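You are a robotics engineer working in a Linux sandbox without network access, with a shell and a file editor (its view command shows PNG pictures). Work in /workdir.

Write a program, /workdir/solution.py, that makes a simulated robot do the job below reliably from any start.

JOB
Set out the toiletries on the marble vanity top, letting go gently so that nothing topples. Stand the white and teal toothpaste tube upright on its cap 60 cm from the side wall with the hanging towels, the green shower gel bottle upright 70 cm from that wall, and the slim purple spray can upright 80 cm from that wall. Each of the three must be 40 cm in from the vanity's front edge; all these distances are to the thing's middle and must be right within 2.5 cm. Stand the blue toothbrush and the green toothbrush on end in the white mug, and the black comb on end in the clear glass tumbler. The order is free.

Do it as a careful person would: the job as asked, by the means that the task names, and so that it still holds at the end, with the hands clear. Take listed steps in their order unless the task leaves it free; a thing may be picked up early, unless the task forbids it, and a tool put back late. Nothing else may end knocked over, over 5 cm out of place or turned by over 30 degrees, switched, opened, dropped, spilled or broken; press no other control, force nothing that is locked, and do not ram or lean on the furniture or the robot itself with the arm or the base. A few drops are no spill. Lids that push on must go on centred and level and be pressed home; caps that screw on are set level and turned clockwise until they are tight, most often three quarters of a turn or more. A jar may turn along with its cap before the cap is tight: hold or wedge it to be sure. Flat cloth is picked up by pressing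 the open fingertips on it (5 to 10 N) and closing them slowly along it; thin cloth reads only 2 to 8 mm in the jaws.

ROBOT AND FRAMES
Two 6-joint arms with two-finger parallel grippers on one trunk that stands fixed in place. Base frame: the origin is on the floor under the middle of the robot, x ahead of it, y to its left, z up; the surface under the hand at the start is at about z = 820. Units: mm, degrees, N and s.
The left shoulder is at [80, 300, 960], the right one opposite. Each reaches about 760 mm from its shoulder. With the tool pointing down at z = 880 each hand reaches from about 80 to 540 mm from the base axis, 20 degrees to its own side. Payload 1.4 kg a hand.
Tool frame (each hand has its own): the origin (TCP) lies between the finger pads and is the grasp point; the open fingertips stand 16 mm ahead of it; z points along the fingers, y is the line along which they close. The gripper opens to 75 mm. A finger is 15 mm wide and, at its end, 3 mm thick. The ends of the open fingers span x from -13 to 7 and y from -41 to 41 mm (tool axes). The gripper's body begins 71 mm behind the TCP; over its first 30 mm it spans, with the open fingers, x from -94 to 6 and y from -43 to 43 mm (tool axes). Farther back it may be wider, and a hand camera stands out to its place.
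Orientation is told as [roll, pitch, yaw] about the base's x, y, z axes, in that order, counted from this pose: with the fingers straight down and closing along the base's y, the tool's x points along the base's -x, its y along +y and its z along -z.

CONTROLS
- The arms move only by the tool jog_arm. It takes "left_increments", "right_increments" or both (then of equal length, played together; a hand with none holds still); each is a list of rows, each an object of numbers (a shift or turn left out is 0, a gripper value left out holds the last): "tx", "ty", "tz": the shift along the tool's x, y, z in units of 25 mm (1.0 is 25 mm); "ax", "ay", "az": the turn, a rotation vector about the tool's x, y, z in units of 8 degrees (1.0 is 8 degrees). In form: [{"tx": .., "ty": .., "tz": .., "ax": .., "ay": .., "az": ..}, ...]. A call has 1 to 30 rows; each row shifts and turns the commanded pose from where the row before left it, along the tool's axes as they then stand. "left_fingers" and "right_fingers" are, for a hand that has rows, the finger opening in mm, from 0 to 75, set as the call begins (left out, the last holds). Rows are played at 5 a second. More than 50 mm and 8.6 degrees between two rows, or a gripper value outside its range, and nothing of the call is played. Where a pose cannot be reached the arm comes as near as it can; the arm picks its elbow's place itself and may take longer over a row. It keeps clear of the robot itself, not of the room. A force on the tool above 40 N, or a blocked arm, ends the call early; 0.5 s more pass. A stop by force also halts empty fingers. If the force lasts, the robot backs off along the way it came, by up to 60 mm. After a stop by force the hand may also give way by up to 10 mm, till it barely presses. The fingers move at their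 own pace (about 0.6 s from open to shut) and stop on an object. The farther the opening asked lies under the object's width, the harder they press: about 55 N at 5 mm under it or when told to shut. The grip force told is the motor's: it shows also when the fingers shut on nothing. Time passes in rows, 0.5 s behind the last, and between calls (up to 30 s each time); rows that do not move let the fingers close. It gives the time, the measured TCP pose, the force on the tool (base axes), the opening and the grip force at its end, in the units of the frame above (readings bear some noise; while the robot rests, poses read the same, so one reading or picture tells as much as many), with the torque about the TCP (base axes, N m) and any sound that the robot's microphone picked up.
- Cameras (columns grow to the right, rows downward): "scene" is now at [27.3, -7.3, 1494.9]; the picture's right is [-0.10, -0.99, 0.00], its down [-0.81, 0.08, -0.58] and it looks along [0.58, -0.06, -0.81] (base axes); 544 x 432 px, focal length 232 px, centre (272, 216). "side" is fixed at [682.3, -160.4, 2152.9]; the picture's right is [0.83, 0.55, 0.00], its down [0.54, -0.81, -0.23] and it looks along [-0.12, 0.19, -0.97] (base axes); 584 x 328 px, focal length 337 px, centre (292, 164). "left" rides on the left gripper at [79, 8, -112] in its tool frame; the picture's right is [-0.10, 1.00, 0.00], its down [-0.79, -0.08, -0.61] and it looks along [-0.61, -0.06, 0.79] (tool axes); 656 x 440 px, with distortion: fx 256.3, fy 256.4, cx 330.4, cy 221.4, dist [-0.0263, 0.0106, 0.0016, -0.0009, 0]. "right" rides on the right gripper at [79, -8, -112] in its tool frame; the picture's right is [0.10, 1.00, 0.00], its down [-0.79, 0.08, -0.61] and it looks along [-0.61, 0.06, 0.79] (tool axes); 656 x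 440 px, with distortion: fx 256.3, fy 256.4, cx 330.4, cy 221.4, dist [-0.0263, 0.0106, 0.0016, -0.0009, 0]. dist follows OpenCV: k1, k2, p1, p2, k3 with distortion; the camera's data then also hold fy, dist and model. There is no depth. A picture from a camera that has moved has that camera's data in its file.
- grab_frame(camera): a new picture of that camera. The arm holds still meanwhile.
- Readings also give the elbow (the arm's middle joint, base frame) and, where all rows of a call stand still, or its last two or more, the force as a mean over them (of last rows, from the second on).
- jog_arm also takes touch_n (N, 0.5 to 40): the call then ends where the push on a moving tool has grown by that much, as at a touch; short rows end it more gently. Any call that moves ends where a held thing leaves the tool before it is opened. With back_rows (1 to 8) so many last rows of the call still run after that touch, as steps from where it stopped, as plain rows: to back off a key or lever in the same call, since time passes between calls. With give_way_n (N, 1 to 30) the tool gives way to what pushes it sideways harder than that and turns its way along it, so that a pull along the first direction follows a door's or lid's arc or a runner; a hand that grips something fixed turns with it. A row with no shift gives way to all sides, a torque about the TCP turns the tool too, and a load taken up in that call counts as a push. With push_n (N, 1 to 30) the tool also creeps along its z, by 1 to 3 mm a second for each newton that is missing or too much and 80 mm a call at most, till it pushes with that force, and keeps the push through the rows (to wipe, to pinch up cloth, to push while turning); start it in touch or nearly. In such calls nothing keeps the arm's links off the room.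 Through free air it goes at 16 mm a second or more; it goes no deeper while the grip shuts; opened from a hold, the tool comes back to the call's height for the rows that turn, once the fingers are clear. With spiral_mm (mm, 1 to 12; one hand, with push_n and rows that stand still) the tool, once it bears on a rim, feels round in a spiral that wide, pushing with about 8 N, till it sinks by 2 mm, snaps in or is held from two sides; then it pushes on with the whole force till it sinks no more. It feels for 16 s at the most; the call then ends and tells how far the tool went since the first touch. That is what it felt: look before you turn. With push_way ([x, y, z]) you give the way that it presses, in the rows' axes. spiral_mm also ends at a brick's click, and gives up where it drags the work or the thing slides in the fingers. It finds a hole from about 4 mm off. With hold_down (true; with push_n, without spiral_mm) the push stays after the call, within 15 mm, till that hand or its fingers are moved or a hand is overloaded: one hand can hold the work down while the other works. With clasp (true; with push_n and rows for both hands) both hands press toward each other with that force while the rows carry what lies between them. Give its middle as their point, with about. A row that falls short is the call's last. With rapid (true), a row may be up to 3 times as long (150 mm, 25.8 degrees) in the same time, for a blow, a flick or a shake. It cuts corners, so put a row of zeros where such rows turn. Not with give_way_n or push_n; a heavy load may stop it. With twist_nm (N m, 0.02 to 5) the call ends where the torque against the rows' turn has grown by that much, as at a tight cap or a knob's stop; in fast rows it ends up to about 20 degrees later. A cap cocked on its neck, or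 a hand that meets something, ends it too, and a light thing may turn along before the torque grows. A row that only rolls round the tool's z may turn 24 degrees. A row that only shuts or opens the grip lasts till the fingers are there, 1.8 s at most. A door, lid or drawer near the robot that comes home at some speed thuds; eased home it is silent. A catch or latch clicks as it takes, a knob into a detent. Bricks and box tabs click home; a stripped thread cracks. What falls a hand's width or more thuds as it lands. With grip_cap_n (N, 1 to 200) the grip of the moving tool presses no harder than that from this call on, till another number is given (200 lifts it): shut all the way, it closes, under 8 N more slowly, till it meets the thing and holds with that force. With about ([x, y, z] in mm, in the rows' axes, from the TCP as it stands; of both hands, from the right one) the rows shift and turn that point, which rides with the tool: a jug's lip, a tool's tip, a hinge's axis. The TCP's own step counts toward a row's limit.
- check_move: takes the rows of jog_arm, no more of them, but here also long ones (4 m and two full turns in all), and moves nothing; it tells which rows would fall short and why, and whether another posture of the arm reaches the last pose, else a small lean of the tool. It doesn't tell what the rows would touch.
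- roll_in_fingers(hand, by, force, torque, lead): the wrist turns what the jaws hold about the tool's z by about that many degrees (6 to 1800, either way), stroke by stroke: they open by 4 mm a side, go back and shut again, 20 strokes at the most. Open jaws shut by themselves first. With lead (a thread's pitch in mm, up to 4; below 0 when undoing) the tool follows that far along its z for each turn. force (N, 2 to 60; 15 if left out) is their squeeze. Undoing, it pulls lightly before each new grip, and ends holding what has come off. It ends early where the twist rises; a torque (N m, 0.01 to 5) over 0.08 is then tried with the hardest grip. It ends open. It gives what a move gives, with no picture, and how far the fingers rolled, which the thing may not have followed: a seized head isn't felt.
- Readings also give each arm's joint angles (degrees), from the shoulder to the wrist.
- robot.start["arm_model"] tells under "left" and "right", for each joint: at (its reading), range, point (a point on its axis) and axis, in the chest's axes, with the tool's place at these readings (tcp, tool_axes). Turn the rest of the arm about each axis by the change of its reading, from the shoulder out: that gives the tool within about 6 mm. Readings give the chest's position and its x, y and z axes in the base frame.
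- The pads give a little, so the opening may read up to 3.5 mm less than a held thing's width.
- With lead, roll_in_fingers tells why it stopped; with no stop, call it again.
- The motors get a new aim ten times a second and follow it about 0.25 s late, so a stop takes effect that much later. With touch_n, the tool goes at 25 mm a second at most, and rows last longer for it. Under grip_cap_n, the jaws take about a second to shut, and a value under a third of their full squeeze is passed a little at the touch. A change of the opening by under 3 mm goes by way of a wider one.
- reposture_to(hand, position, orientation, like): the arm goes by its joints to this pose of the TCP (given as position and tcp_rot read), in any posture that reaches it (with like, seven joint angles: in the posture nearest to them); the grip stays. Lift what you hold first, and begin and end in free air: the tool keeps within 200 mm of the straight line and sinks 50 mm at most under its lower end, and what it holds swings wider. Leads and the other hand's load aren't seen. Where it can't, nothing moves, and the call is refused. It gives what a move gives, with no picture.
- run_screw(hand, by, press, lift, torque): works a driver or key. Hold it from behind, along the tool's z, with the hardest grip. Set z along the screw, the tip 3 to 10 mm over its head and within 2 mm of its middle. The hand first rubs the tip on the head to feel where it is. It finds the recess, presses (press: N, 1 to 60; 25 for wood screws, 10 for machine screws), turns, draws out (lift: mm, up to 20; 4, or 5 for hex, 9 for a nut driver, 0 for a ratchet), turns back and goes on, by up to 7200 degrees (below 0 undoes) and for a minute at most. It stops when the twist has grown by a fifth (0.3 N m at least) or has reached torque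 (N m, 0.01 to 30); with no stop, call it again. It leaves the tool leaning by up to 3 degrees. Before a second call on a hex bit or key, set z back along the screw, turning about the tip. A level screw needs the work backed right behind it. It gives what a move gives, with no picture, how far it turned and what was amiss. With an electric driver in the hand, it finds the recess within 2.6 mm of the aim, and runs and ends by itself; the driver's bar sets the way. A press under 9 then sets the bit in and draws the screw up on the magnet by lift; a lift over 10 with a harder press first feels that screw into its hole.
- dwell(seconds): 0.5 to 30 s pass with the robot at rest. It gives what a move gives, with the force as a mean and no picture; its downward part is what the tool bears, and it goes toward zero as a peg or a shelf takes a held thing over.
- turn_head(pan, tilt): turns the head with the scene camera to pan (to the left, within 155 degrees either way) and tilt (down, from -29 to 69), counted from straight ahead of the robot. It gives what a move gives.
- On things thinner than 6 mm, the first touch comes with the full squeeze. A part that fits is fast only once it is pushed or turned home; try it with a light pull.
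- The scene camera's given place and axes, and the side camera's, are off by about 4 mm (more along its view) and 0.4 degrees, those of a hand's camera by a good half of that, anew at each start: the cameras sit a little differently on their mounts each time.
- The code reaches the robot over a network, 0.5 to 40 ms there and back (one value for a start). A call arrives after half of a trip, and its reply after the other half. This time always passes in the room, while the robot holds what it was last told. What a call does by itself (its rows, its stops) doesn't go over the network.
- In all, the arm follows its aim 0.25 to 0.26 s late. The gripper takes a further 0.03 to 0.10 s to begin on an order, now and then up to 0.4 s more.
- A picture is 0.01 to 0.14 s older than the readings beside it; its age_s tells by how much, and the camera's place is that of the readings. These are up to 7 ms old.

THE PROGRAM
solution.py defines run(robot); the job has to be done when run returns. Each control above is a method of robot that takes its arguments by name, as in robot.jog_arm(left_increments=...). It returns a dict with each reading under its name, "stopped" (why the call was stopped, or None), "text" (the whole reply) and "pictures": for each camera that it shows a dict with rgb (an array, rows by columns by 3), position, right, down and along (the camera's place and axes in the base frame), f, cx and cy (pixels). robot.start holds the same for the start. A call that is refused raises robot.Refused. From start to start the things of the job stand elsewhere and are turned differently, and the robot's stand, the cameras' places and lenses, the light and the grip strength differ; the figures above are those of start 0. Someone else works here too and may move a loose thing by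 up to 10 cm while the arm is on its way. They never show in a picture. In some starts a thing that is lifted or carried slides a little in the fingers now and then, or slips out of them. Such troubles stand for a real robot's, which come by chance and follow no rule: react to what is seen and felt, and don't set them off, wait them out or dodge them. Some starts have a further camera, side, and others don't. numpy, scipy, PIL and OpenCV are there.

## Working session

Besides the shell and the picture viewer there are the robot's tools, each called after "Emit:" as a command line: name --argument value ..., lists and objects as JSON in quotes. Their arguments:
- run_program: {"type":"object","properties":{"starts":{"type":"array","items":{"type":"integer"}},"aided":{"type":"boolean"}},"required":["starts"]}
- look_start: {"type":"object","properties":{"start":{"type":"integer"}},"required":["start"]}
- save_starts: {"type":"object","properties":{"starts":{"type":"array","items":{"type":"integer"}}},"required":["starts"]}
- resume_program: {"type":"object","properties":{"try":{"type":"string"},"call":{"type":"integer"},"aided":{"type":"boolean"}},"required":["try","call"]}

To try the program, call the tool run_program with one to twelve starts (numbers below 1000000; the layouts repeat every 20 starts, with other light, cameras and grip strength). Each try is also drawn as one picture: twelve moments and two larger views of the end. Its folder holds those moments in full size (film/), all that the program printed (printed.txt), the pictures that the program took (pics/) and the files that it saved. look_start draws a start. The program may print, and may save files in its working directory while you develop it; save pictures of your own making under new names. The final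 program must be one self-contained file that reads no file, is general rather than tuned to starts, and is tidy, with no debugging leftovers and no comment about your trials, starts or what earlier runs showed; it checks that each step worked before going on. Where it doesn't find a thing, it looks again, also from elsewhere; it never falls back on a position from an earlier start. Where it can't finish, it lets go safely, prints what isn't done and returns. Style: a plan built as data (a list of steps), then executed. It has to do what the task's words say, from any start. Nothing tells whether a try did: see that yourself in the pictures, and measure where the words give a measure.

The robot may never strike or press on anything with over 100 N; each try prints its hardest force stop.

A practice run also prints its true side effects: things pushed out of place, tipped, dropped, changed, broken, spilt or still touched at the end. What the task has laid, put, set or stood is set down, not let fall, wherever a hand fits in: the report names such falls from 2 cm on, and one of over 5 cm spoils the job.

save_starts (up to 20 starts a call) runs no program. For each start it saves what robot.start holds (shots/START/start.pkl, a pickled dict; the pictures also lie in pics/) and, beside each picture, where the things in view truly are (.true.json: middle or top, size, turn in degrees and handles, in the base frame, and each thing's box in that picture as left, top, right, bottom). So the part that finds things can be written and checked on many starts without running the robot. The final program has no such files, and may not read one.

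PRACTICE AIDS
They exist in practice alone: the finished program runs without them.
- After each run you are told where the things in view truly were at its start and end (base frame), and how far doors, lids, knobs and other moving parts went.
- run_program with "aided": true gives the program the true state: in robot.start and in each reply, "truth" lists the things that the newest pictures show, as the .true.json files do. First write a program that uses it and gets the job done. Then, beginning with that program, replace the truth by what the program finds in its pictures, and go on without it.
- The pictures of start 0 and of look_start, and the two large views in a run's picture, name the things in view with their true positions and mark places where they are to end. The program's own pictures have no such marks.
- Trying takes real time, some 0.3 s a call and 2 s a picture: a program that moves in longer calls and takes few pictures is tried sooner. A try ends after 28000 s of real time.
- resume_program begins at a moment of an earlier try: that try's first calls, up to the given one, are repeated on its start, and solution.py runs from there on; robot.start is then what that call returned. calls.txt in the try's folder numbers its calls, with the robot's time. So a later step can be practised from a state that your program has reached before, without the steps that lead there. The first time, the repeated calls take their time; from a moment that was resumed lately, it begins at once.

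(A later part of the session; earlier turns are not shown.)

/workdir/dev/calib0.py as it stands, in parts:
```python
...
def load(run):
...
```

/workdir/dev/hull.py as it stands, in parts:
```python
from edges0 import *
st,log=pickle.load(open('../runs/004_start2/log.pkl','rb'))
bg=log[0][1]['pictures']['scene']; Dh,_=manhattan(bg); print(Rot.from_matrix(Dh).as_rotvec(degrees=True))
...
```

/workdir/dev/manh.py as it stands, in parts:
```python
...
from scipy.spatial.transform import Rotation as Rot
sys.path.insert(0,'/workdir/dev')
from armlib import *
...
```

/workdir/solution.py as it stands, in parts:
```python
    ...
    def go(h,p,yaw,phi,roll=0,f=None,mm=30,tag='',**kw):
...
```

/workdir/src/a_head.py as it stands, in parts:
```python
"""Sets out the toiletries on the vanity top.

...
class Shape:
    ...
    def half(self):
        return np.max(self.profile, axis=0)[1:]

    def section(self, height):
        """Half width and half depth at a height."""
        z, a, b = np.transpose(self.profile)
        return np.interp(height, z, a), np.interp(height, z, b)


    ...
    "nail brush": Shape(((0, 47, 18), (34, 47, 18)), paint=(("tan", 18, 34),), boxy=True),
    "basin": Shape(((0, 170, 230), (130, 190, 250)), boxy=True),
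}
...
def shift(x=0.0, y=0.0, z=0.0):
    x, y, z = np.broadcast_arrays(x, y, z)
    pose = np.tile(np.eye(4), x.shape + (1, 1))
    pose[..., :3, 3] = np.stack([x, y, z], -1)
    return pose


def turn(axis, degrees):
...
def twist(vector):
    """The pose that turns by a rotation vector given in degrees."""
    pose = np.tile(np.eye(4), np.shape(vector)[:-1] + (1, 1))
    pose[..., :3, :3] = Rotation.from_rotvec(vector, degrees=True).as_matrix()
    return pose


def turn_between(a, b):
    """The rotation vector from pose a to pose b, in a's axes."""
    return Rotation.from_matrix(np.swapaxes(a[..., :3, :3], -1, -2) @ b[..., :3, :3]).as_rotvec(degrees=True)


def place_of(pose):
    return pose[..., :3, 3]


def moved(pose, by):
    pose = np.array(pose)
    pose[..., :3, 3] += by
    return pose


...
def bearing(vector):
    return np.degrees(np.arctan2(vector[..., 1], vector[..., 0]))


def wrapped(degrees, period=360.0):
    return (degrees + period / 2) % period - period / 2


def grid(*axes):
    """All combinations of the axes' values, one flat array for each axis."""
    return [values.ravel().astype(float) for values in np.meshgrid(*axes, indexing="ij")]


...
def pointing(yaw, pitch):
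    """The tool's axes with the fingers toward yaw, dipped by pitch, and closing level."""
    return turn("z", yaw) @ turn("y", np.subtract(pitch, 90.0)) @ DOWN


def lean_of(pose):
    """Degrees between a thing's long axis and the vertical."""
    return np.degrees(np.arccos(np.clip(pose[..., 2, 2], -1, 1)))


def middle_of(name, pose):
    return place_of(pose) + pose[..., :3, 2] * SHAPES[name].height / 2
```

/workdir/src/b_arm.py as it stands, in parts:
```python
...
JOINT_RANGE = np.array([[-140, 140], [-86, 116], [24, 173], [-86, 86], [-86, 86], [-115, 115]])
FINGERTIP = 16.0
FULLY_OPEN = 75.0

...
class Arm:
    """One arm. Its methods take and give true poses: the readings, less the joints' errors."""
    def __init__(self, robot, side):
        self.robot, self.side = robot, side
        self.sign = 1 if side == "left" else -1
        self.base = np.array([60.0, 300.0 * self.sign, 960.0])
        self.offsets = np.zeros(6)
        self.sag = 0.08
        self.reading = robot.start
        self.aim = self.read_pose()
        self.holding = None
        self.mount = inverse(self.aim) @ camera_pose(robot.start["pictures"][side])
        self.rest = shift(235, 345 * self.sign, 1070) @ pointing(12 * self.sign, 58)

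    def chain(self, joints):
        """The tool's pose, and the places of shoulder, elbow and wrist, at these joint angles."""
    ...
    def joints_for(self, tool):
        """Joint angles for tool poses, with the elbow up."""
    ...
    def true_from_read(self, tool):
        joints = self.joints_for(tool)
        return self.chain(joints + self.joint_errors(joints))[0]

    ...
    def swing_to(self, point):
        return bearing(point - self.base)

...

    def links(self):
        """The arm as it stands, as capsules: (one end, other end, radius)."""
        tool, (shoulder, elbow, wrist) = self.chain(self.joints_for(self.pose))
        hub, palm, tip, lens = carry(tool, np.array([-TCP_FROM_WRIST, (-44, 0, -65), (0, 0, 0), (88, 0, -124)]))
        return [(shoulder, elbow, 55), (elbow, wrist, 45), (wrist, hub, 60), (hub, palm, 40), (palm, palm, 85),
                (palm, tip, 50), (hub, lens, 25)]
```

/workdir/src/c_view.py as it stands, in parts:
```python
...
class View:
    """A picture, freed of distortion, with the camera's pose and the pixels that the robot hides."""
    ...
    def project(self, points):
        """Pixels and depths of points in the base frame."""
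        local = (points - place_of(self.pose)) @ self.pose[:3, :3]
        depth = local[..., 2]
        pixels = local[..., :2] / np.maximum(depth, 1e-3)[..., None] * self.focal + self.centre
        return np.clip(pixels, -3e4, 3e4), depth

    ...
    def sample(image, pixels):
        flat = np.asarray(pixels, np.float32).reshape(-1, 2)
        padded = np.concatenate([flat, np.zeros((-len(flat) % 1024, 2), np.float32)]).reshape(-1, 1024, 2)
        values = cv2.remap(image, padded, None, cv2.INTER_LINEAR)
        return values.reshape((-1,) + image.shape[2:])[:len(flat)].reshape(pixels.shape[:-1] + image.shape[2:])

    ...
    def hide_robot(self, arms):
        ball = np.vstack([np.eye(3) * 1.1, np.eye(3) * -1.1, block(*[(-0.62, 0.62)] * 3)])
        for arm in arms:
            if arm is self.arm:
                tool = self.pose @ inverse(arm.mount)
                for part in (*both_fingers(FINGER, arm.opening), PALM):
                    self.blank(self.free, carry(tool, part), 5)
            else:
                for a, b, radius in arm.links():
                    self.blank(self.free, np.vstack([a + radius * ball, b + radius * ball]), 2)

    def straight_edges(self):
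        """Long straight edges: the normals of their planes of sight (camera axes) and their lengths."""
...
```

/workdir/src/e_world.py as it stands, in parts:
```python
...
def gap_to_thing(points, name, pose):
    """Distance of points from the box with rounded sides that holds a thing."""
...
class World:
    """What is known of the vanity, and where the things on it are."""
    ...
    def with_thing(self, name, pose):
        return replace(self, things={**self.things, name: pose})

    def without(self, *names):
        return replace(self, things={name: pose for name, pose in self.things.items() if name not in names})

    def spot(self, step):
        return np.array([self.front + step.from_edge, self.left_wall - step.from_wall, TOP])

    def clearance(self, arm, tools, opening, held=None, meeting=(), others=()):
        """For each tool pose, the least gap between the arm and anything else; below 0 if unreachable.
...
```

View /workdir/start0/pics/000_scene.png

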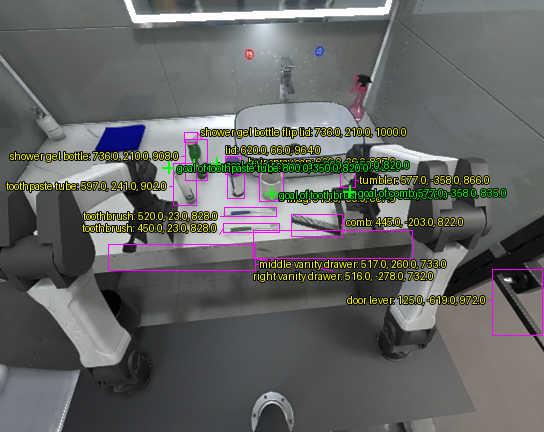

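```bash
cd /workdir; cat > src/d_calib.py <<'EOF'
# ---------------------------------------------------------------- measuring the robot and the room

JOINT_SPREAD = np.array([0.6, 0.35, 0.45, 1.5, 2.0, 3.0])    # likely errors of the joints' readings
MOUNT_SPREAD = 0.25                                           # likely error of a camera's mount


def square_up(views, poses_with, spread):
    """The errors that best align the views' straight edges with the room's three axes.

    poses_with gives the views' camera poses for a vector of errors; spread is each error's likely size.
    """
    edges = [view.straight_edges() for view in views]
    owner = np.concatenate([np.full(len(length), i) for i, (_, length) in enumerate(edges)])
    normals, length = (np.concatenate(part) for part in zip(*edges))

    def misfit(errors, slack):
        skew = np.einsum("nij,nj->ni", poses_with(errors)[owner, :3, :3], normals)
        skew = skew[np.arange(len(skew)), np.abs(skew).argmin(1)] / np.hypot(slack, 0.3 / length)
        return np.concatenate([np.sign(skew) * np.sqrt(np.log1p(skew**2) * np.minimum(length, 200) / 100), errors / spread])

    errors = np.zeros(len(spread))
    for slack in (0.04, 0.015, 0.005, 0.002):
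        errors = least_squares(misfit, errors, args=(slack,), x_scale=spread, xtol=1e-4).x
    return errors


def calibrate_arm(arm, views):
    tools = np.array([view.read_pose for view in views]) @ inverse(arm.mount)

    def poses_with(errors):
        arm.offsets, arm.sag, arm.mount_error = errors[:6], SAG + errors[6], twist(errors[7:])
        return arm.true_from_read(tools) @ arm.mount @ arm.mount_error

    errors = square_up(views, poses_with, np.r_[JOINT_SPREAD, 0.02, [MOUNT_SPREAD] * 3])
    for view, pose in zip(views, poses_with(errors)):
        view.pose = pose


def calibrate_head(views):
    """The turn of the head camera on its mount."""
    read = np.array([view.read_pose for view in views])
    error = twist(square_up(views, lambda errors: read @ twist(errors), np.full(3, 2 * MOUNT_SPREAD)))
    for view in views:
        view.pose = view.read_pose @ error
    return error


def find_edge(views, axis, inward, between, along):
    """Where the bright top ends, across the given base axis; None where no view shows it.

    inward is the sign of the way from the edge onto the top. The edge is sought between two values,
    over the stretch along it.
    """
    across = np.arange(*between, 1.0)
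    stations = np.linspace(*along, 40)
    points = np.full((len(across), len(stations), 3), TOP)
    points[..., axis], points[..., 1 - axis] = across[:, None], stations
    found = []
    for view in views:
        pixels, depth = view.project(points)
        way = view.project(points + inward * np.eye(3)[axis])[0] - pixels
        edge = view.project(points + np.eye(3)[1 - axis])[0] - pixels
        normal = edge[..., ::-1] * (1, -1) / (np.linalg.norm(edge, axis=-1, keepdims=True) + 1e-9)
        scale = (normal * way).sum(-1)
        normal *= np.sign(scale)[..., None]
        grey = cv2.GaussianBlur(view.rgb.mean(2, dtype=np.float32), (0, 0), 0.7)
        inner, outer, top = (view.sample(grey, pixels + reach * normal) for reach in (1.2, -1.2, 4))
        seen = (view.sample(view.free, pixels) > 0.99) & (depth > 50)
        step = np.where(seen & (top > 0.7 * np.percentile(grey, 95)), np.clip((inner - outer) / (top + 1), -0.4, 0.4), 0)
        strength = step.sum(1) / np.maximum(seen.sum(1), 15)
        best = strength.argmax()
        if strength[best] > 0.06:
            peak = (strength > 0.8 * strength[best]) & (np.abs(across - across[best]) < 20)
            place = across[peak].mean()
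            slope = abs(place - view.pose[axis, 3]) / (view.pose[2, 3] - TOP)
            error = np.hypot(4 * np.hypot(1, slope), 1.0 / np.abs(scale[best, seen[best]]).mean())
            found.append((place, error**-2))
    if not found:
        return None
    places, weights = np.transpose(found)
    agree = np.abs(places[:, None] - places) < 25
    chosen = agree[(agree @ np.sqrt(weights)).argmax()]
    return np.average(places[chosen], weights=weights[chosen])


EOF
python - <<'EOF'
import re
s=open('/workdir/src/b_arm.py').read()
s=s.replace("FINGERTIP = 16.0\n","SAG = 0.08              # degrees that a joint yields to each N m of the arm's weight\nFINGERTIP = 16.0\n")
s=s.replace("self.sag = 0.08\n","self.sag = SAG\n        self.mount_error = np.eye(4)\n")
open('/workdir/src/b_arm.py','w').write(s)
EOF
cat > dev/build.py <<'EOF'
import glob,sys
parts=sorted(glob.glob('/workdir/src/*.py'))
text=''.join(open(p).read().rstrip('\n')+'\n\n\n' for p in parts).rstrip('\n')+'\n'
open('/workdir/dev/sol.py','w').write(text)
if len(sys.argv)>1:
    hook=''.join('\n\n'+open('/workdir/dev/'+h+'.py').read() for h in sys.argv[1:] if h!='final')
    open('/workdir/solution.py','w').write(text+hook)
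print(len(text.splitlines()),'lines')
EOF
python dev/build.py
cat > dev/t_calib.py <<'EOF'
import sys,pickle,time; sys.path.insert(0,'/workdir/dev')
from sol import *
np.set_printoptions(precision=2,suppress=True,linewidth=200)
class R: pass
for run in ('003_start0','003_start4','003_start12'):
    st,log=pickle.load(open('/workdir/runs/'+run+'/log.pkl','rb')); r=R(); r.start=st
    top=[t for t in st['truth'] if t['name']=='vanity top'][0]['top']; Xf=top[0]-480;Yl=top[1]+470
    hv=[View(x['pictures'][c]) for c,x in log if c=='scene']
    e=calibrate_head(hv); print(run,'head',turn_between(np.eye(4),e))
    def edges(vs):
        for nm,ax,inw,bt,al,tr in (('front',0,1,(150,550),(-400,600),Xf),('left',1,-1,(600,1300),(Xf+30,Xf+600),Yl),('right',1,1,(-1000,-400),(Xf+20,Xf+400),Yl-1550)):
            o=[find_edge([v],ax,inw,bt,al) for v in vs]; a=find_edge(vs,ax,inw,bt,al)
            print('  ',nm,None if a is None else round(a-tr,1),[None if x is None else int(round(x-tr)) for x in o])
    edges(hv)
    for h in ('left','right'):
        arm=Arm(r,h); vs=[View(x['pictures'][c],arm) for c,x in log if c==h]
        for v in vs: v.hide_robot([arm])
        for sub in (vs[::4],vs[1::4],vs[2::4],vs):
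            t=time.time(); calibrate_arm(arm,sub); print('  ',h,len(sub),arm.offsets,round(arm.sag,3),turn_between(np.eye(4),arm.mount_error),round(time.time()-t,1))
        edges(vs)
EOF
python dev/t_calib.py
```

```text
658 lines
003_start0 head [-0.24 -0.02  0.01]
   front 5.8 [6, 4, 4, 8, 10, 5, 2, 6]
   left -7.2 [-11, -6, -2, -1, -6, None, -12, -7]
   right -6.2 [-6, None, None, None, -8, -9, -3, -6]
   left 5 [-0.54 -0.05 -0.09 -0.95  2.54  0.12] 0.065 [-0.09  0.03  0.03] 0.8
   left 5 [-1.02 -0.05 -0.09 -1.    3.29 -0.17] 0.077 [-0.01  0.04  0.03] 0.9
   left 5 [-0.73 -0.04 -0.06 -0.71  3.07 -0.11] 0.086 [-0.64 -0.11 -0.09] 0.7
   left 20 [-0.78 -0.07 -0.12 -1.28  3.05 -0.05] 0.09 [-0.04 -0.16 -0.12] 1.4
   front 5.1 [6, 68, None, None, None, None, None, None, None, 6, None, 6, 7, 7, 68, 2, 3, 4, 3, 4]
   left 1.3 [12, 4, -8, None, None, None, None, None, None, None, -17, None, None, None, -6, -3, -1, 10, 9, 12]
   right -14.2 [None, None, None, None, None, None, None, None, -18, -18, None, -2, -16, None, None, None, None, None, None, -10]
   right 5 [-0.27 -0.05 -0.08 -0.94 -0.98  2.93] 0.076 [ 0.03 -0.06 -0.02] 0.9
   right 5 [ 0.57 -0.05 -0.09 -0.95 -1.44  3.39] 0.071 [-0.04  0.01  0.04] 0.7
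   right 5 [ 0.3  -0.04 -0.07 -0.78 -1.36  3.37] 0.093 [-0.49  0.04  0.06] 0.8
   right 20 [ 0.29 -0.05 -0.09 -0.99 -1.38  3.34] 0.079 [-0.09  0.04  0.06] 1.1
   front 5.4 [5, None, None, None, None, None, None, None, None, 6, None, None, None, 8, 66, 6, 6, 6, 0, 4]
   left 34.1 [None, None, None, None, None, None, None, None, 33, 35, None, -12, None, None, None, 6, None, None, None, -282]
   right 2.2 [2, 3, 4, None, None, None, None, None, None, None, 1, None, 5, -4, 8, 173, None, 2, None, -6]
003_start4 head [ 0.06 -0.03 -0.14]
   front -0.5 [-1, -1, -2, 4, None, -1, -4, 0]
   left -15.8 [-15, -17, -11, -10, -25, None, -17, -13]
   right 2.7 [-2, None, None, None, 0, 20, -1, 0]
   left 5 [ 0.04 -0.02 -0.03 -0.38  0.41  1.44] 0.064 [-0.26 -0.24 -0.17] 0.9
   left 5 [-0.34 -0.04 -0.06 -0.66  0.8   1.17] 0.07 [ 0.01 -0.23 -0.17] 0.9
   left 5 [-0.21 -0.02 -0.03 -0.29  0.81  1.11] 0.093 [-0.68 -0.02 -0.  ] 0.7
   left 20 [-0.25 -0.01 -0.02 -0.25  0.73  1.19] 0.073 [-0.52 -0.12 -0.08] 1.8
   front 2.1 [4, None, None, None, None, None, None, None, None, None, None, None, 2, 0, None, 2, 2, 4, 1, 4]
   left -0.2 [3, -7, None, None, None, None, None, None, None, None, -14, None, None, None, None, 5, None, 4, None, 9]
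   right -21.1 [None, None, None, None, None, None, None, None, -26, -28, None, -18, -20, None, None, None, None, None, -8, -17]
   right 5 [-0.7   0.14  0.23  2.51  1.    5.34] 0.075 [ 0.03 -0.12 -0.04] 0.8
   right 5 [-0.36  0.12  0.2   2.25  0.77  5.38] 0.077 [ 0.14 -0.12 -0.05] 0.7
   right 5 [-0.57  0.13  0.22  2.44  0.68  5.39] 0.091 [-0.07  0.    0.05] 0.8
   right 20 [-0.49  0.12  0.21  2.29  0.83  5.38] 0.082 [ 0.08 -0.11 -0.04] 1.6
   front -10.8 [-10, None, None, None, None, None, None, None, None, None, None, None, None, -10, None, -8, -182, -10, -16, -12]
   left -369.5 [-364, -366, None, None, None, None, None, None, 12, 8, None, -14, None, None, None, -10, None, -365, None, -388]
   right 3.2 [None, -6, 6, None, None, None, None, None, None, None, 9, None, 3, -2, 9, None, None, None, None, None]
003_start12 head [ 0.09 -0.03  0.01]
   front -0.7 [-2, 0, 2, 0, None, -3, 0, -1]
   left -4.8 [-3, -6, -7, -6, -8, None, -4, -4]
   right -8.5 [-12, None, None, None, -10, 11, -14, -14]
   left 5 [-0.08  0.14  0.23  2.57  1.   -3.98] 0.086 [0.13 0.11 0.05] 0.7
   left 5 [-0.15  0.12  0.2   2.2   1.18 -3.97] 0.103 [0.33 0.13 0.06] 0.7
   left 5 [-0.35  0.14  0.23  2.6   1.39 -4.1 ] 0.099 [-0.2   0.04 -0.01] 0.7
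   left 20 [-0.37  0.13  0.21  2.32  1.55 -4.1 ] 0.113 [-0.03 -0.03 -0.06] 1.5
   front -9.4 [-8, None, None, None, None, None, None, None, None, None, None, None, -8, -12, None, -8, -10, -8, -13, -8]
   left -7.9 [-2, -2, -19, None, None, None, None, None, None, None, -6, None, None, None, -20, -13, None, -6, -4, 11]
   right -12.6 [None, None, None, None, None, None, None, None, -16, -14, None, -16, -5, None, None, None, None, None, None, None]
   right 5 [ 0.45  0.03  0.05  0.51 -2.64  2.65] 0.072 [-0.11  0.05  0.06] 0.9
   right 5 [ 1.27  0.02  0.03  0.34 -3.03  2.76] 0.079 [-0.14  0.07  0.07] 0.9
   right 5 [ 0.72  0.05  0.08  0.84 -2.64  2.67] 0.092 [-0.72  0.06  0.07] 0.8
   right 20 [ 0.79  0.02  0.03  0.36 -2.94  2.75] 0.086 [-0.22  0.14  0.13] 1.2
   front -0.4 [0, None, None, None, None, None, None, None, None, None, None, 126, None, 2, None, -2, -180, 0, -3, 0]
   left 38.1 [None, None, None, None, None, None, None, None, 36, 40, None, 6, None, None, None, 2, None, None, None, -341]
   right 0.3 [None, None, 4, None, None, None, None, None, None, None, 8, None, 0, -12, None, None, None, None, None, -2]
```

```bash
cd /workdir; cat > src/g_plan.py <<'EOF'
# ---------------------------------------------------------------- planning

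STANDOFF = 100.0        # from how far back the hand goes straight in
LIFT = 30.0
ENOUGH_ROOM = 24.0
LEAST_ROOM = 5.0


@dataclass
class Transfer:
    """One pick and place: the tool's pose in the thing's frame, and the thing's pose when let go."""
    thing: str
    arm: Arm
    grip: np.ndarray
    goal: np.ndarray
    cup: str
    merit: float


def stands(pose):
    return lean_of(pose) < 50


def width_between_fingers(name, grip):
    shape = SHAPES[name]
    half_width, half_depth = shape.section(grip[..., 2, 3])
    across, through = np.abs(grip[..., 0, 1]) * half_width, np.abs(grip[..., 1, 1]) * half_depth
    return 2 * (across + through if shape.boxy else np.hypot(across, through))


def opening_for(name, grip):
    return min(float(np.max(width_between_fingers(name, grip))) + 32, FULLY_OPEN)


def grips_on(name, pose):
    """Ways to hold a thing, with the camera toward its foot, and a penalty for each."""
    shape = SHAPES[name]
    if stands(pose):
        height, dip, heading = grid(shape.grips, (8, 14, 22, 32), np.arange(0, 360, 7.5))
        grips = shift(z=height) @ pointing(heading, dip)
        askew = np.abs(wrapped(heading, 90)) * (shape.half[0] > 1.1 * shape.half[1])
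        width = width_between_fingers(name, grips)
        fits = (askew <= 15) & (width < 55)
        return grips[fits], (0.35 * askew + 0.1 * width)[fits]
    height, dip, heading = grid(shape.grips, np.arange(-24, 25, 8), [bearing(-pose[2, :3])])
    above_top = pose[2, 3] + pose[2, 2] * height - TOP
    return shift(z=height) @ pointing(heading, dip) @ shift(z=np.minimum(above_top - FINGERTIP, 0)), 0.2 * np.abs(dip)


def headings_toward(arm, place, grip):
    """Turns of an upright thing about its axis with which the arm may hold it at a place."""
    return arm.swing_to(place) + np.arange(-48, 49, 8) - bearing(grip[:3, 2])


def goals_at(place):
    """Stands a thing at a place, turned in any way."""
    return lambda arm, grip: shift(*place) @ turn("z", headings_toward(arm, place, grip))


def goals_in(cup, pose):
    """Stands a thing on a cup's floor, leaning nearly on the rim so that it has no way to fall."""
    floor = place_of(pose) + SHAPES[cup].floor * UP

    def goals(arm, grip):
        heading, toward, aside = grid(headings_toward(arm, floor, grip)[::2], (0, -45, 45), (0, -12, 12))
        frame = shift(*floor) @ turn("z", heading + bearing(grip[:3, 2]) + toward)
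        return frame @ shift(y=aside) @ turn("y", 15) @ turn("z", -bearing(grip[:3, 2]) - toward)
    return goals


def goals_for(world, step):
    return goals_in(step.cup, world.things[step.cup]) if step.cup else goals_at(world.spot(step))


def height_to_clear(cup):
    return SHAPES[cup].height - SHAPES[cup].floor + 22 if cup else LIFT


class Planner:
    """Chooses the order of the steps, and the arm, the grip and the goal pose for each."""

    def __init__(self, arms):
        self.arms = arms

    def room_along(self, world, arm, ways, opening, **options):
        """The least clearance along each way, less a penalty where joints near their ends."""
        ways = np.stack(ways, -3)
        others = [link for other in self.arms if other is not arm for link in other.links(other.rest)]
        room = world.clearance(arm, ways.reshape(-1, 4, 4), opening, others=others, **options)
        leeway = arm.leeway(arm.joints_for(ways)).min(-1)
        return np.minimum(room.reshape(ways.shape[:-2]).min(-1), 5 + 2 * leeway)

    def room_to_take(self, world, arm, name, grips):
        pose = world.things[name]
        tools = pose @ grips
        ways = [tools @ shift(z=-back) for back in np.linspace(0, STANDOFF, 5)] + [moved(tools, LIFT * UP)]
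        meeting = (name,) if stands(pose) else (name, "top")
        return self.room_along(world, arm, ways, opening_for(name, grips), meeting=meeting)

    def room_to_put(self, world, arm, name, grip, goals, cup):
        tools = goals @ grip
        down = [moved(tools, height * UP) for height in np.linspace(0, height_to_clear(cup), 4 if cup else 2)]
        away = [tools @ shift(z=-back) for back in np.linspace(0, STANDOFF, 4)]
        width, rest = width_between_fingers(name, grip), world.without(name)
        return np.minimum(self.room_along(rest, arm, down, width, held=(name, inverse(grip)), meeting=("top", cup)),
                          self.room_along(rest, arm, away, opening_for(name, grip), meeting=("top", cup)))

    def best_goal(self, world, arm, name, grip, goals, cup):
        """The goal pose with the most room and the straightest wrist, and its merit."""
        room = self.room_to_put(world, arm, name, grip, goals, cup)
        joints = arm.joints_for(goals @ grip)
        merit = np.where(room < LEAST_ROOM, -np.inf, np.minimum(room, ENOUGH_ROOM) - 0.03 * np.abs(joints[:, 4:]).sum(1))
        if cup:
            merit -= 0.2 * np.linalg.norm(place_of(goals)[:, :2] - place_of(world.things[cup])[:2], axis=1)
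        return goals[merit.argmax()], merit.max()

    def transfers(self, world, name, goals, cup=None):
        """Ways to bring a thing to one of the goals, the best first."""
        grips, penalty = grips_on(name, world.things[name])
        found = []
        for arm in self.arms:
            room = self.room_to_take(world, arm, name, grips)
            joints = arm.joints_for(world.things[name] @ grips)
            merit = np.minimum(room, ENOUGH_ROOM) - penalty - 0.03 * np.abs(joints[:, 4:]).sum(1)
            kinds = set()
            for i in np.argsort(-merit):
                kind = tuple(grips[i, 2, 2:].round(2))
                if room[i] >= LEAST_ROOM and kind not in kinds:
                    kinds.add(kind)
                    goal, more = self.best_goal(world, arm, name, grips[i], goals(arm, grips[i]), cup)
                    if np.isfinite(more):
                        found.append(Transfer(name, arm, grips[i], goal, cup, min(merit[i], more) + 0.3 * (merit[i] + more)))
        return sorted(found, key=lambda transfer: -transfer.merit)

    def order(self, world, steps):
        """The transfers for as many of the steps as can be done directly, in the roomiest order."""
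        best = {frozenset(): (np.inf, [], world)}
        for count in range(len(steps)):
            for done, (worst, plan, now) in [item for item in best.items() if len(item[0]) == count]:
                for step in steps:
                    if step in done:
                        continue
                    for transfer in self.transfers(now, step.thing, goals_for(now, step), step.cup)[:1]:
                        merit = min(worst, transfer.merit)
                        if merit > best.get(done | {step}, (-np.inf,))[0] + 0.5:
                            best[done | {step}] = merit, plan + [transfer], now.with_thing(step.thing, transfer.goal)
        return max(best.values(), key=lambda entry: (len(entry[1]), entry[0]))[1]

    def detour(self, world, steps):
        """A transfer that sets a thing aside, or lays it the other way, so that a step can be done."""
        for step in steps:
            pose = world.things[step.thing]
            for goals in self.places_aside(world, step.thing, pose):
                for transfer in self.transfers(world, step.thing, goals)[:1]:
                    after = world.with_thing(step.thing, transfer.goal)
                    if any(self.transfers(after, s.thing, goals_for(after, s), s.cup) for s in steps):
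                        return transfer
        return None

    @staticmethod
    def places_aside(world, name, pose):
        x, y = grid(world.front + np.array([70, 140, 210]), np.arange(-300, 601, 75))
        places = np.stack([x, y, np.full_like(x, TOP)], -1)
        gaps = [gap_to_thing(places + 15 * UP, other, at) for other, at in world.without(name).things.items()]
        places = places[np.min(gaps, 0) > 75]
        middle = middle_of(name, pose)
        for place in sorted(places, key=lambda place: np.linalg.norm(place - middle))[:12]:
            if SHAPES[name].stands:
                yield goals_at(place)
            else:
                for angle in (60, -60, 120, -120):
                    goal = shift(*place[:2], middle[2]) @ turn("z", angle) @ moved(pose, -middle)
                    yield lambda arm, grip, goal=goal: goal[None]


EOF
python - <<'EOF'
s=open('/workdir/src/b_arm.py').read()
s=s.replace('''    def links(self):
        """The arm as it stands, as capsules: (one end, other end, radius)."""
        tool, (shoulder, elbow, wrist) = self.chain(self.joints_for(self.pose))''','''    def links(self, tool):
        """The arm with its tool at a pose, as capsules: (one end, other end, radius)."""
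        shoulder, elbow, wrist = self.chain(self.joints_for(tool))[1]''')
open('/workdir/src/b_arm.py','w').write(s)
s=open('/workdir/src/c_view.py').read()
s=s.replace("arm.links()","arm.links(arm.pose)")
open('/workdir/src/c_view.py','w').write(s)
EOF
python dev/build.py
python - <<'EOF'
import json
for t in json.load(open('/workdir/shots/0/pics/000_scene.true.json')): print(t) if isinstance(t,dict) else None
EOF
ls shots/0/pics; python -c "
import pickle; st=pickle.load(open('/workdir/runs/003_start0/log.pkl','rb'))[0]
for t in st['truth']: print(t)"
```

```text
833 lines
000_left.json
000_left.png
000_left.true.json
000_right.json
000_right.png
000_right.true.json
000_scene.json
000_scene.png
000_scene.true.json
000_side.json
000_side.png
000_side.true.json
{'name': 'shower gel bottle', 'centre': [736.0, 210.0, 908.0], 'size': [68.0, 42.0, 175.0], 'yaw': 0.0, 'tilt': 0, 'foot_top_z': [820.0, 995.0]}
{'name': 'vanity top', 'top': [880.0, 480.0, 820.0], 'size': [780.0, 440.0], 'yaw': -90.0}
{'name': 'hair spray can', 'centre': [620.0, 66.0, 897.0], 'size': [48.0, 48.0, 154.0], 'yaw': 64.0, 'tilt': 0, 'foot_top_z': [820.0, 974.0]}
{'name': 'toothpaste tube', 'centre': [597.0, 241.0, 902.0], 'size': [56.0, 36.0, 165.0], 'yaw': 164.0, 'tilt': 0, 'foot_top_z': [820.0, 985.0]}
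{'name': 'toothbrush', 'centre': [520.0, 23.0, 828.0], 'size': [190.0, 15.0, 17.0], 'yaw': -90.0, 'tilt': 0, 'foot_top_z': [820.0, 837.0], 'handles': [[520.0, 61.0, 824.0]]}
{'name': 'mug', 'centre': [616.0, -53.0, 867.0], 'size': [116.0, 78.0, 95.0], 'yaw': 30.0, 'tilt': 0, 'foot_top_z': [820.0, 915.0], 'handles': [[663.0, -26.0, 875.0]]}
{'name': 'toothbrush', 'centre': [450.0, 23.0, 828.0], 'size': [190.0, 15.0, 17.0], 'yaw': -90.0, 'tilt': 0, 'foot_top_z': [820.0, 837.0], 'handles': [[450.0, 61.0, 824.0]]}
{'name': 'comb', 'centre': [445.0, -203.0, 822.0], 'size': [175.0, 40.0, 4.0], 'yaw': 66.0, 'tilt': 0, 'foot_top_z': [820.0, 824.0]}
{'name': 'tumbler', 'centre': [577.0, -358.0, 866.0], 'size': [80.0, 78.0, 92.0], 'yaw': -27.0, 'tilt': 0, 'foot_top_z': [820.0, 912.0]}
{'name': 'right vanity drawer', 'centre': [516.0, -278.0, 732.0], 'handles': [[407.0, -278.0, 694.0]], 'moves': 'slides', 'axis': [-1.0, 0.0, 0.0], 'now': 0.0, 'shut_open': [0.0, 300.0]}
{'name': 'middle vanity drawer', 'centre': [517.0, 260.0, 733.0], 'handles': [[407.0, 260.0, 694.0]], 'moves': 'slides', 'axis': [-1.0, 0.0, 0.0], 'now': 0.0, 'shut_open': [0.0, 300.0]}
{'name': 'lid', 'centre': [620.0, 66.0, 964.0], 'size': [48.0, 48.0, 43.0], 'yaw': 64.0, 'tilt': 0, 'foot_top_z': [943.0, 986.0]}
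{'name': 'nail brush', 'centre': [700.0, 453.0, 837.0], 'size': [95.0, 36.0, 34.0], 'yaw': -90.0, 'tilt': 0, 'foot_top_z': [820.0, 854.0]}
{'name': 'shower gel bottle flip lid', 'centre': [736.0, 210.0, 1000.0], 'handles': [[736.0, 189.0, 997.0]], 'moves': 'turns', 'axis': [-1.0, 0.0, 0.0], 'pivot': [736.0, 230.0, 997.0], 'now': -0.0, 'shut_open': [0.0, 150.0]}
{'name': 'door lever', 'centre': [125.0, -619.0, 972.0], 'handles': [[86.0, -553.0, 972.0], [86.0, -685.0, 972.0]], 'moves': 'turns', 'axis': [0.0, -1.0, 0.0], 'pivot': [156.0, -607.0, 972.0], 'now': -0.0, 'shut_open': [0.0, 35.0]}
```

```bash
cd /workdir; cat > dev/truthlib.py <<'EOF'
TRUE_NAMES = {"toothpaste tube": "toothpaste tube", "shower gel bottle": "shower gel", "hair spray can": "spray can",
              "comb": "comb", "mug": "mug", "tumbler": "tumbler", "nail brush": "nail brush", "toothbrush": "toothbrush"}


def true_things(truth):
    out, brushes = {}, []
    for t in truth:
        n = TRUE_NAMES.get(t["name"])
        if not n:
            continue
        c, yaw = np.array(t["centre"], float), t["yaw"]
        if n in ("toothbrush", "comb"):
            L = t["size"][0]
            if abs(t.get("tilt", 0)) > 20 and t["foot_top_z"][1] > 880:
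                pose = shift(c[0], c[1], t["foot_top_z"][0])
            else:
                pose = shift(c[0], c[1], TOP + (5 if n == "toothbrush" else 2)) @ turn("z", yaw) @ turn("y", 90) @ turn("z", 90) @ shift(z=-L / 2)
            if n == "toothbrush":
                brushes.append(pose)
            else:
                out[n] = pose
        else:
            if n == "mug":
                c[:2] -= 18.5 * np.array([np.cos(np.radians(yaw)), np.sin(np.radians(yaw))])
            out[n] = shift(c[0], c[1], t["foot_top_z"][0]) @ turn("z", yaw)
    brushes.sort(key=lambda p: middle_of("green toothbrush", p)[0])
    out.update(zip(("green toothbrush", "blue toothbrush"), brushes))
    return out


def true_room(truth):
    top = [t for t in truth if t["name"] == "vanity top"][0]["top"]
    return top[0] - 480, top[1] + 470, top[1] + 470 - 1550
EOF
cat > dev/t_plan.py <<'EOF'
import sys,pickle,time,json,glob; sys.path.insert(0,'/workdir/dev')
from sol import *
exec(open('/workdir/dev/truthlib.py').read())
np.set_printoptions(precision=1,suppress=True,linewidth=200)
class R: pass
def load(s):
    r=R(); r.start=pickle.load(open(f'/workdir/shots/{s}/start.pkl','rb'))
    truth={}
    for f in glob.glob(f'/workdir/shots/{s}/pics/*.true.json'):
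        for t in json.load(open(f)): truth[t['name'],str(t.get('centre'))]=t
    truth=list(truth.values()); w=World(*true_room(truth),true_things(truth))
    w.things['basin']=shift(w.front+470,w.left_wall-1160,TOP)
    return r,w
if __name__=='__main__':
  for s in map(int,sys.argv[1:]):
    r,w=load(s); arms=[Arm(r,h) for h in ('left','right')]; P=Planner(arms); t=time.time()
    plan=P.order(w,JOB); print('==',s,len(plan),round(time.time()-t,1))
    for T in plan:
        a=w.things[T.thing]@T.grip; b=T.goal@T.grip
        print('   ',T.thing[:9],T.arm.side[0],round(T.merit,1),'h',T.grip[2,3].round(),'pick',bearing(a[:3,2]).round(),round(lean_of(a)-90),'put',bearing(b[:3,2]).round(),round(lean_of(b)-90),end=';')
        w=w.with_thing(T.thing,T.goal)
    print()
EOF
python dev/t_plan.py 0 1 2 3
```

```text
Traceback (most recent call last):
  File "/workdir/dev/t_plan.py", line 16, in <module>
    r,w=load(s); arms=[Arm(r,h) for h in ('left','right')]; P=Planner(arms); t=time.time()
        ~~~~^^^
  File "/workdir/dev/t_plan.py", line 10, in load
    for t in json.load(open(f)): truth[t['name'],str(t.get('centre'))]=t
                                       ~^^^^^^^^
TypeError: string indices must be integers, not 'str'
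```

```bash
cd /workdir; ls runs/003_start0/pics | head -20; python - <<'EOF'
import sys,pickle; sys.path.insert(0,'/workdir/dev')
from sol import *
exec(open('/workdir/dev/truthlib.py').read())
st,log=pickle.load(open('/workdir/runs/003_start0/log.pkl','rb'))
hv=[View(x['pictures'][c]) for c,x in log if c=='scene']; calibrate_head(hv)
Xf,Yl,Yr=true_room(st['truth'])
ims=[]
for z in (820,950):
    x,y=np.meshgrid(np.arange(Xf+800,Xf-50,-2.),np.arange(Yl+50,Yr-50,-2.),indexing='ij')
    v=hv[0]; px,d=v.project(np.stack([x,y,np.full_like(x,z)],-1)); im=v.sample(v.rgb,px).copy()
    for k in range(0,800,100):
        cv2.line(im,(0,(800-k)//2),(8,(800-k)//2),(255,0,0)); cv2.putText(im,str(k),(10,(800-k)//2+4),0,.35,(255,0,0))
    for k in range(0,1600,100):
        cv2.line(im,((50+k)//2,0),((50+k)//2,8),(255,0,0)); cv2.putText(im,str(k),((50+k)//2-10,20),0,.35,(255,0,0))
    ims.append(im)
cv2.imwrite('/workdir/pics/top.png',np.vstack(ims)[...,::-1])
EOF
```

```text
000_left.json
000_left.png
000_right.json
000_right.png
000_scene.json
000_scene.png
000_side.json
000_side.png
009_scene.json
009_scene.png
011_scene.json
011_scene.png
013_scene.json
013_scene.png
015_scene.json
015_scene.png
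017_scene.json
017_scene.png
019_scene.json
019_scene.png
```

View /workdir/pics/top.png

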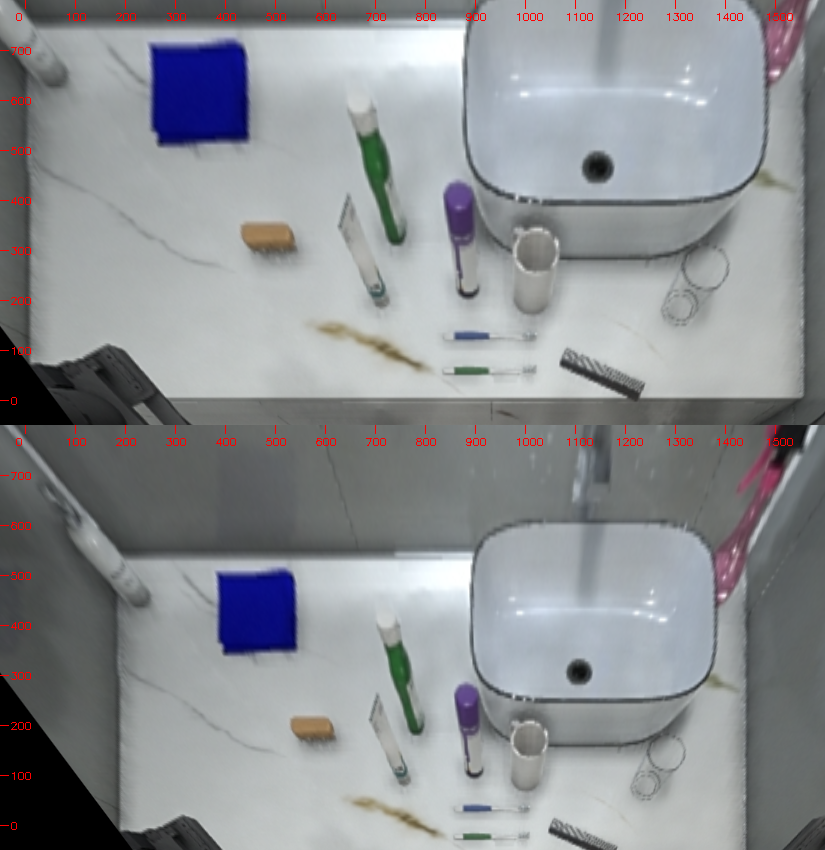

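```bash
cd /workdir; head -c 300 shots/0/pics/000_left.true.json; echo; sed -i 's/for t in json.load(open(f)): truth/for t in (lambda j: j["things"] if isinstance(j,dict) else j)(json.load(open(f))): truth/; s/w.front+470,w.left_wall-1160/w.front+430,w.left_wall-1140/' dev/t_plan.py
sed -i 's/"basin": Shape(((0, 170, 230), (130, 190, 250)), boxy=True)/"basin": Shape(((0, 145, 205), (130, 180, 245)), boxy=True)/' src/a_head.py; python dev/build.py; python dev/t_plan.py 0 1 2 3
```

```text
{"time_s": 0.0, "things": [{"name": "shower gel bottle", "centre": [736.0, 210.0, 908.0], "size": [68.0, 42.0, 175.0], "yaw": 0.0, "tilt": 0, "foot_top_z": [820.0, 995.0]}, {"name": "vanity top", "top": [880.0, 480.0, 820.0], "size": [780.0, 440.0], "yaw": -90.0}, {"name": "hair spray can", "centre"
833 lines
== 0 5 38.9
    toothpast l 35.5 h 112.0 pick -16.0 8 put 4.0 8;    shower ge l 31.0 h 115.0 pick 0.0 8 put 4.0 8;    spray can l 24.8 h 112.0 pick -48.0 8 put -3.0 8;    comb r 34.3 h 113.0 pick 66.0 82 put -6.0 7;    green too l 12.2 h 109.0 pick -90.0 74 put 14.0 -1;
== 1 5 77.6
    shower ge l 31.4 h 115.0 pick 0.0 8 put 0.0 8;    toothpast l 26.8 h 112.0 pick -68.0 14 put 8.0 14;    spray can l 22.3 h 112.0 pick -28.0 8 put -0.0 8;    comb r 33.1 h 113.0 pick -70.0 82 put -6.0 7;    green too l 18.2 h 110.0 pick -90.0 82 put -9.0 3;
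== 2 5 111.4
    spray can l 29.8 h 112.0 pick -34.0 8 put -11.0 8;    shower ge l 7.9 h 115.0 pick 15.0 8 put -4.0 8;    toothpast l 33.7 h 100.0 pick 28.0 14 put -4.0 14;    comb r 23.9 h 111.0 pick 74.0 74 put -8.0 -1;    green too l 32.9 h 110.0 pick -90.0 82 put -29.0 7;
== 3 5 73.8
    toothpast l 27.7 h 112.0 pick 6.0 14 put 8.0 14;    shower ge l 31.4 h 115.0 pick 0.0 8 put 0.0 8;    spray can l 29.7 h 112.0 pick -24.0 14 put -0.0 14;    comb r 34.7 h 115.0 pick 148.0 90 put -4.0 15;    green too l 33.6 h 110.0 pick -90.0 82 put -45.0 7;
```

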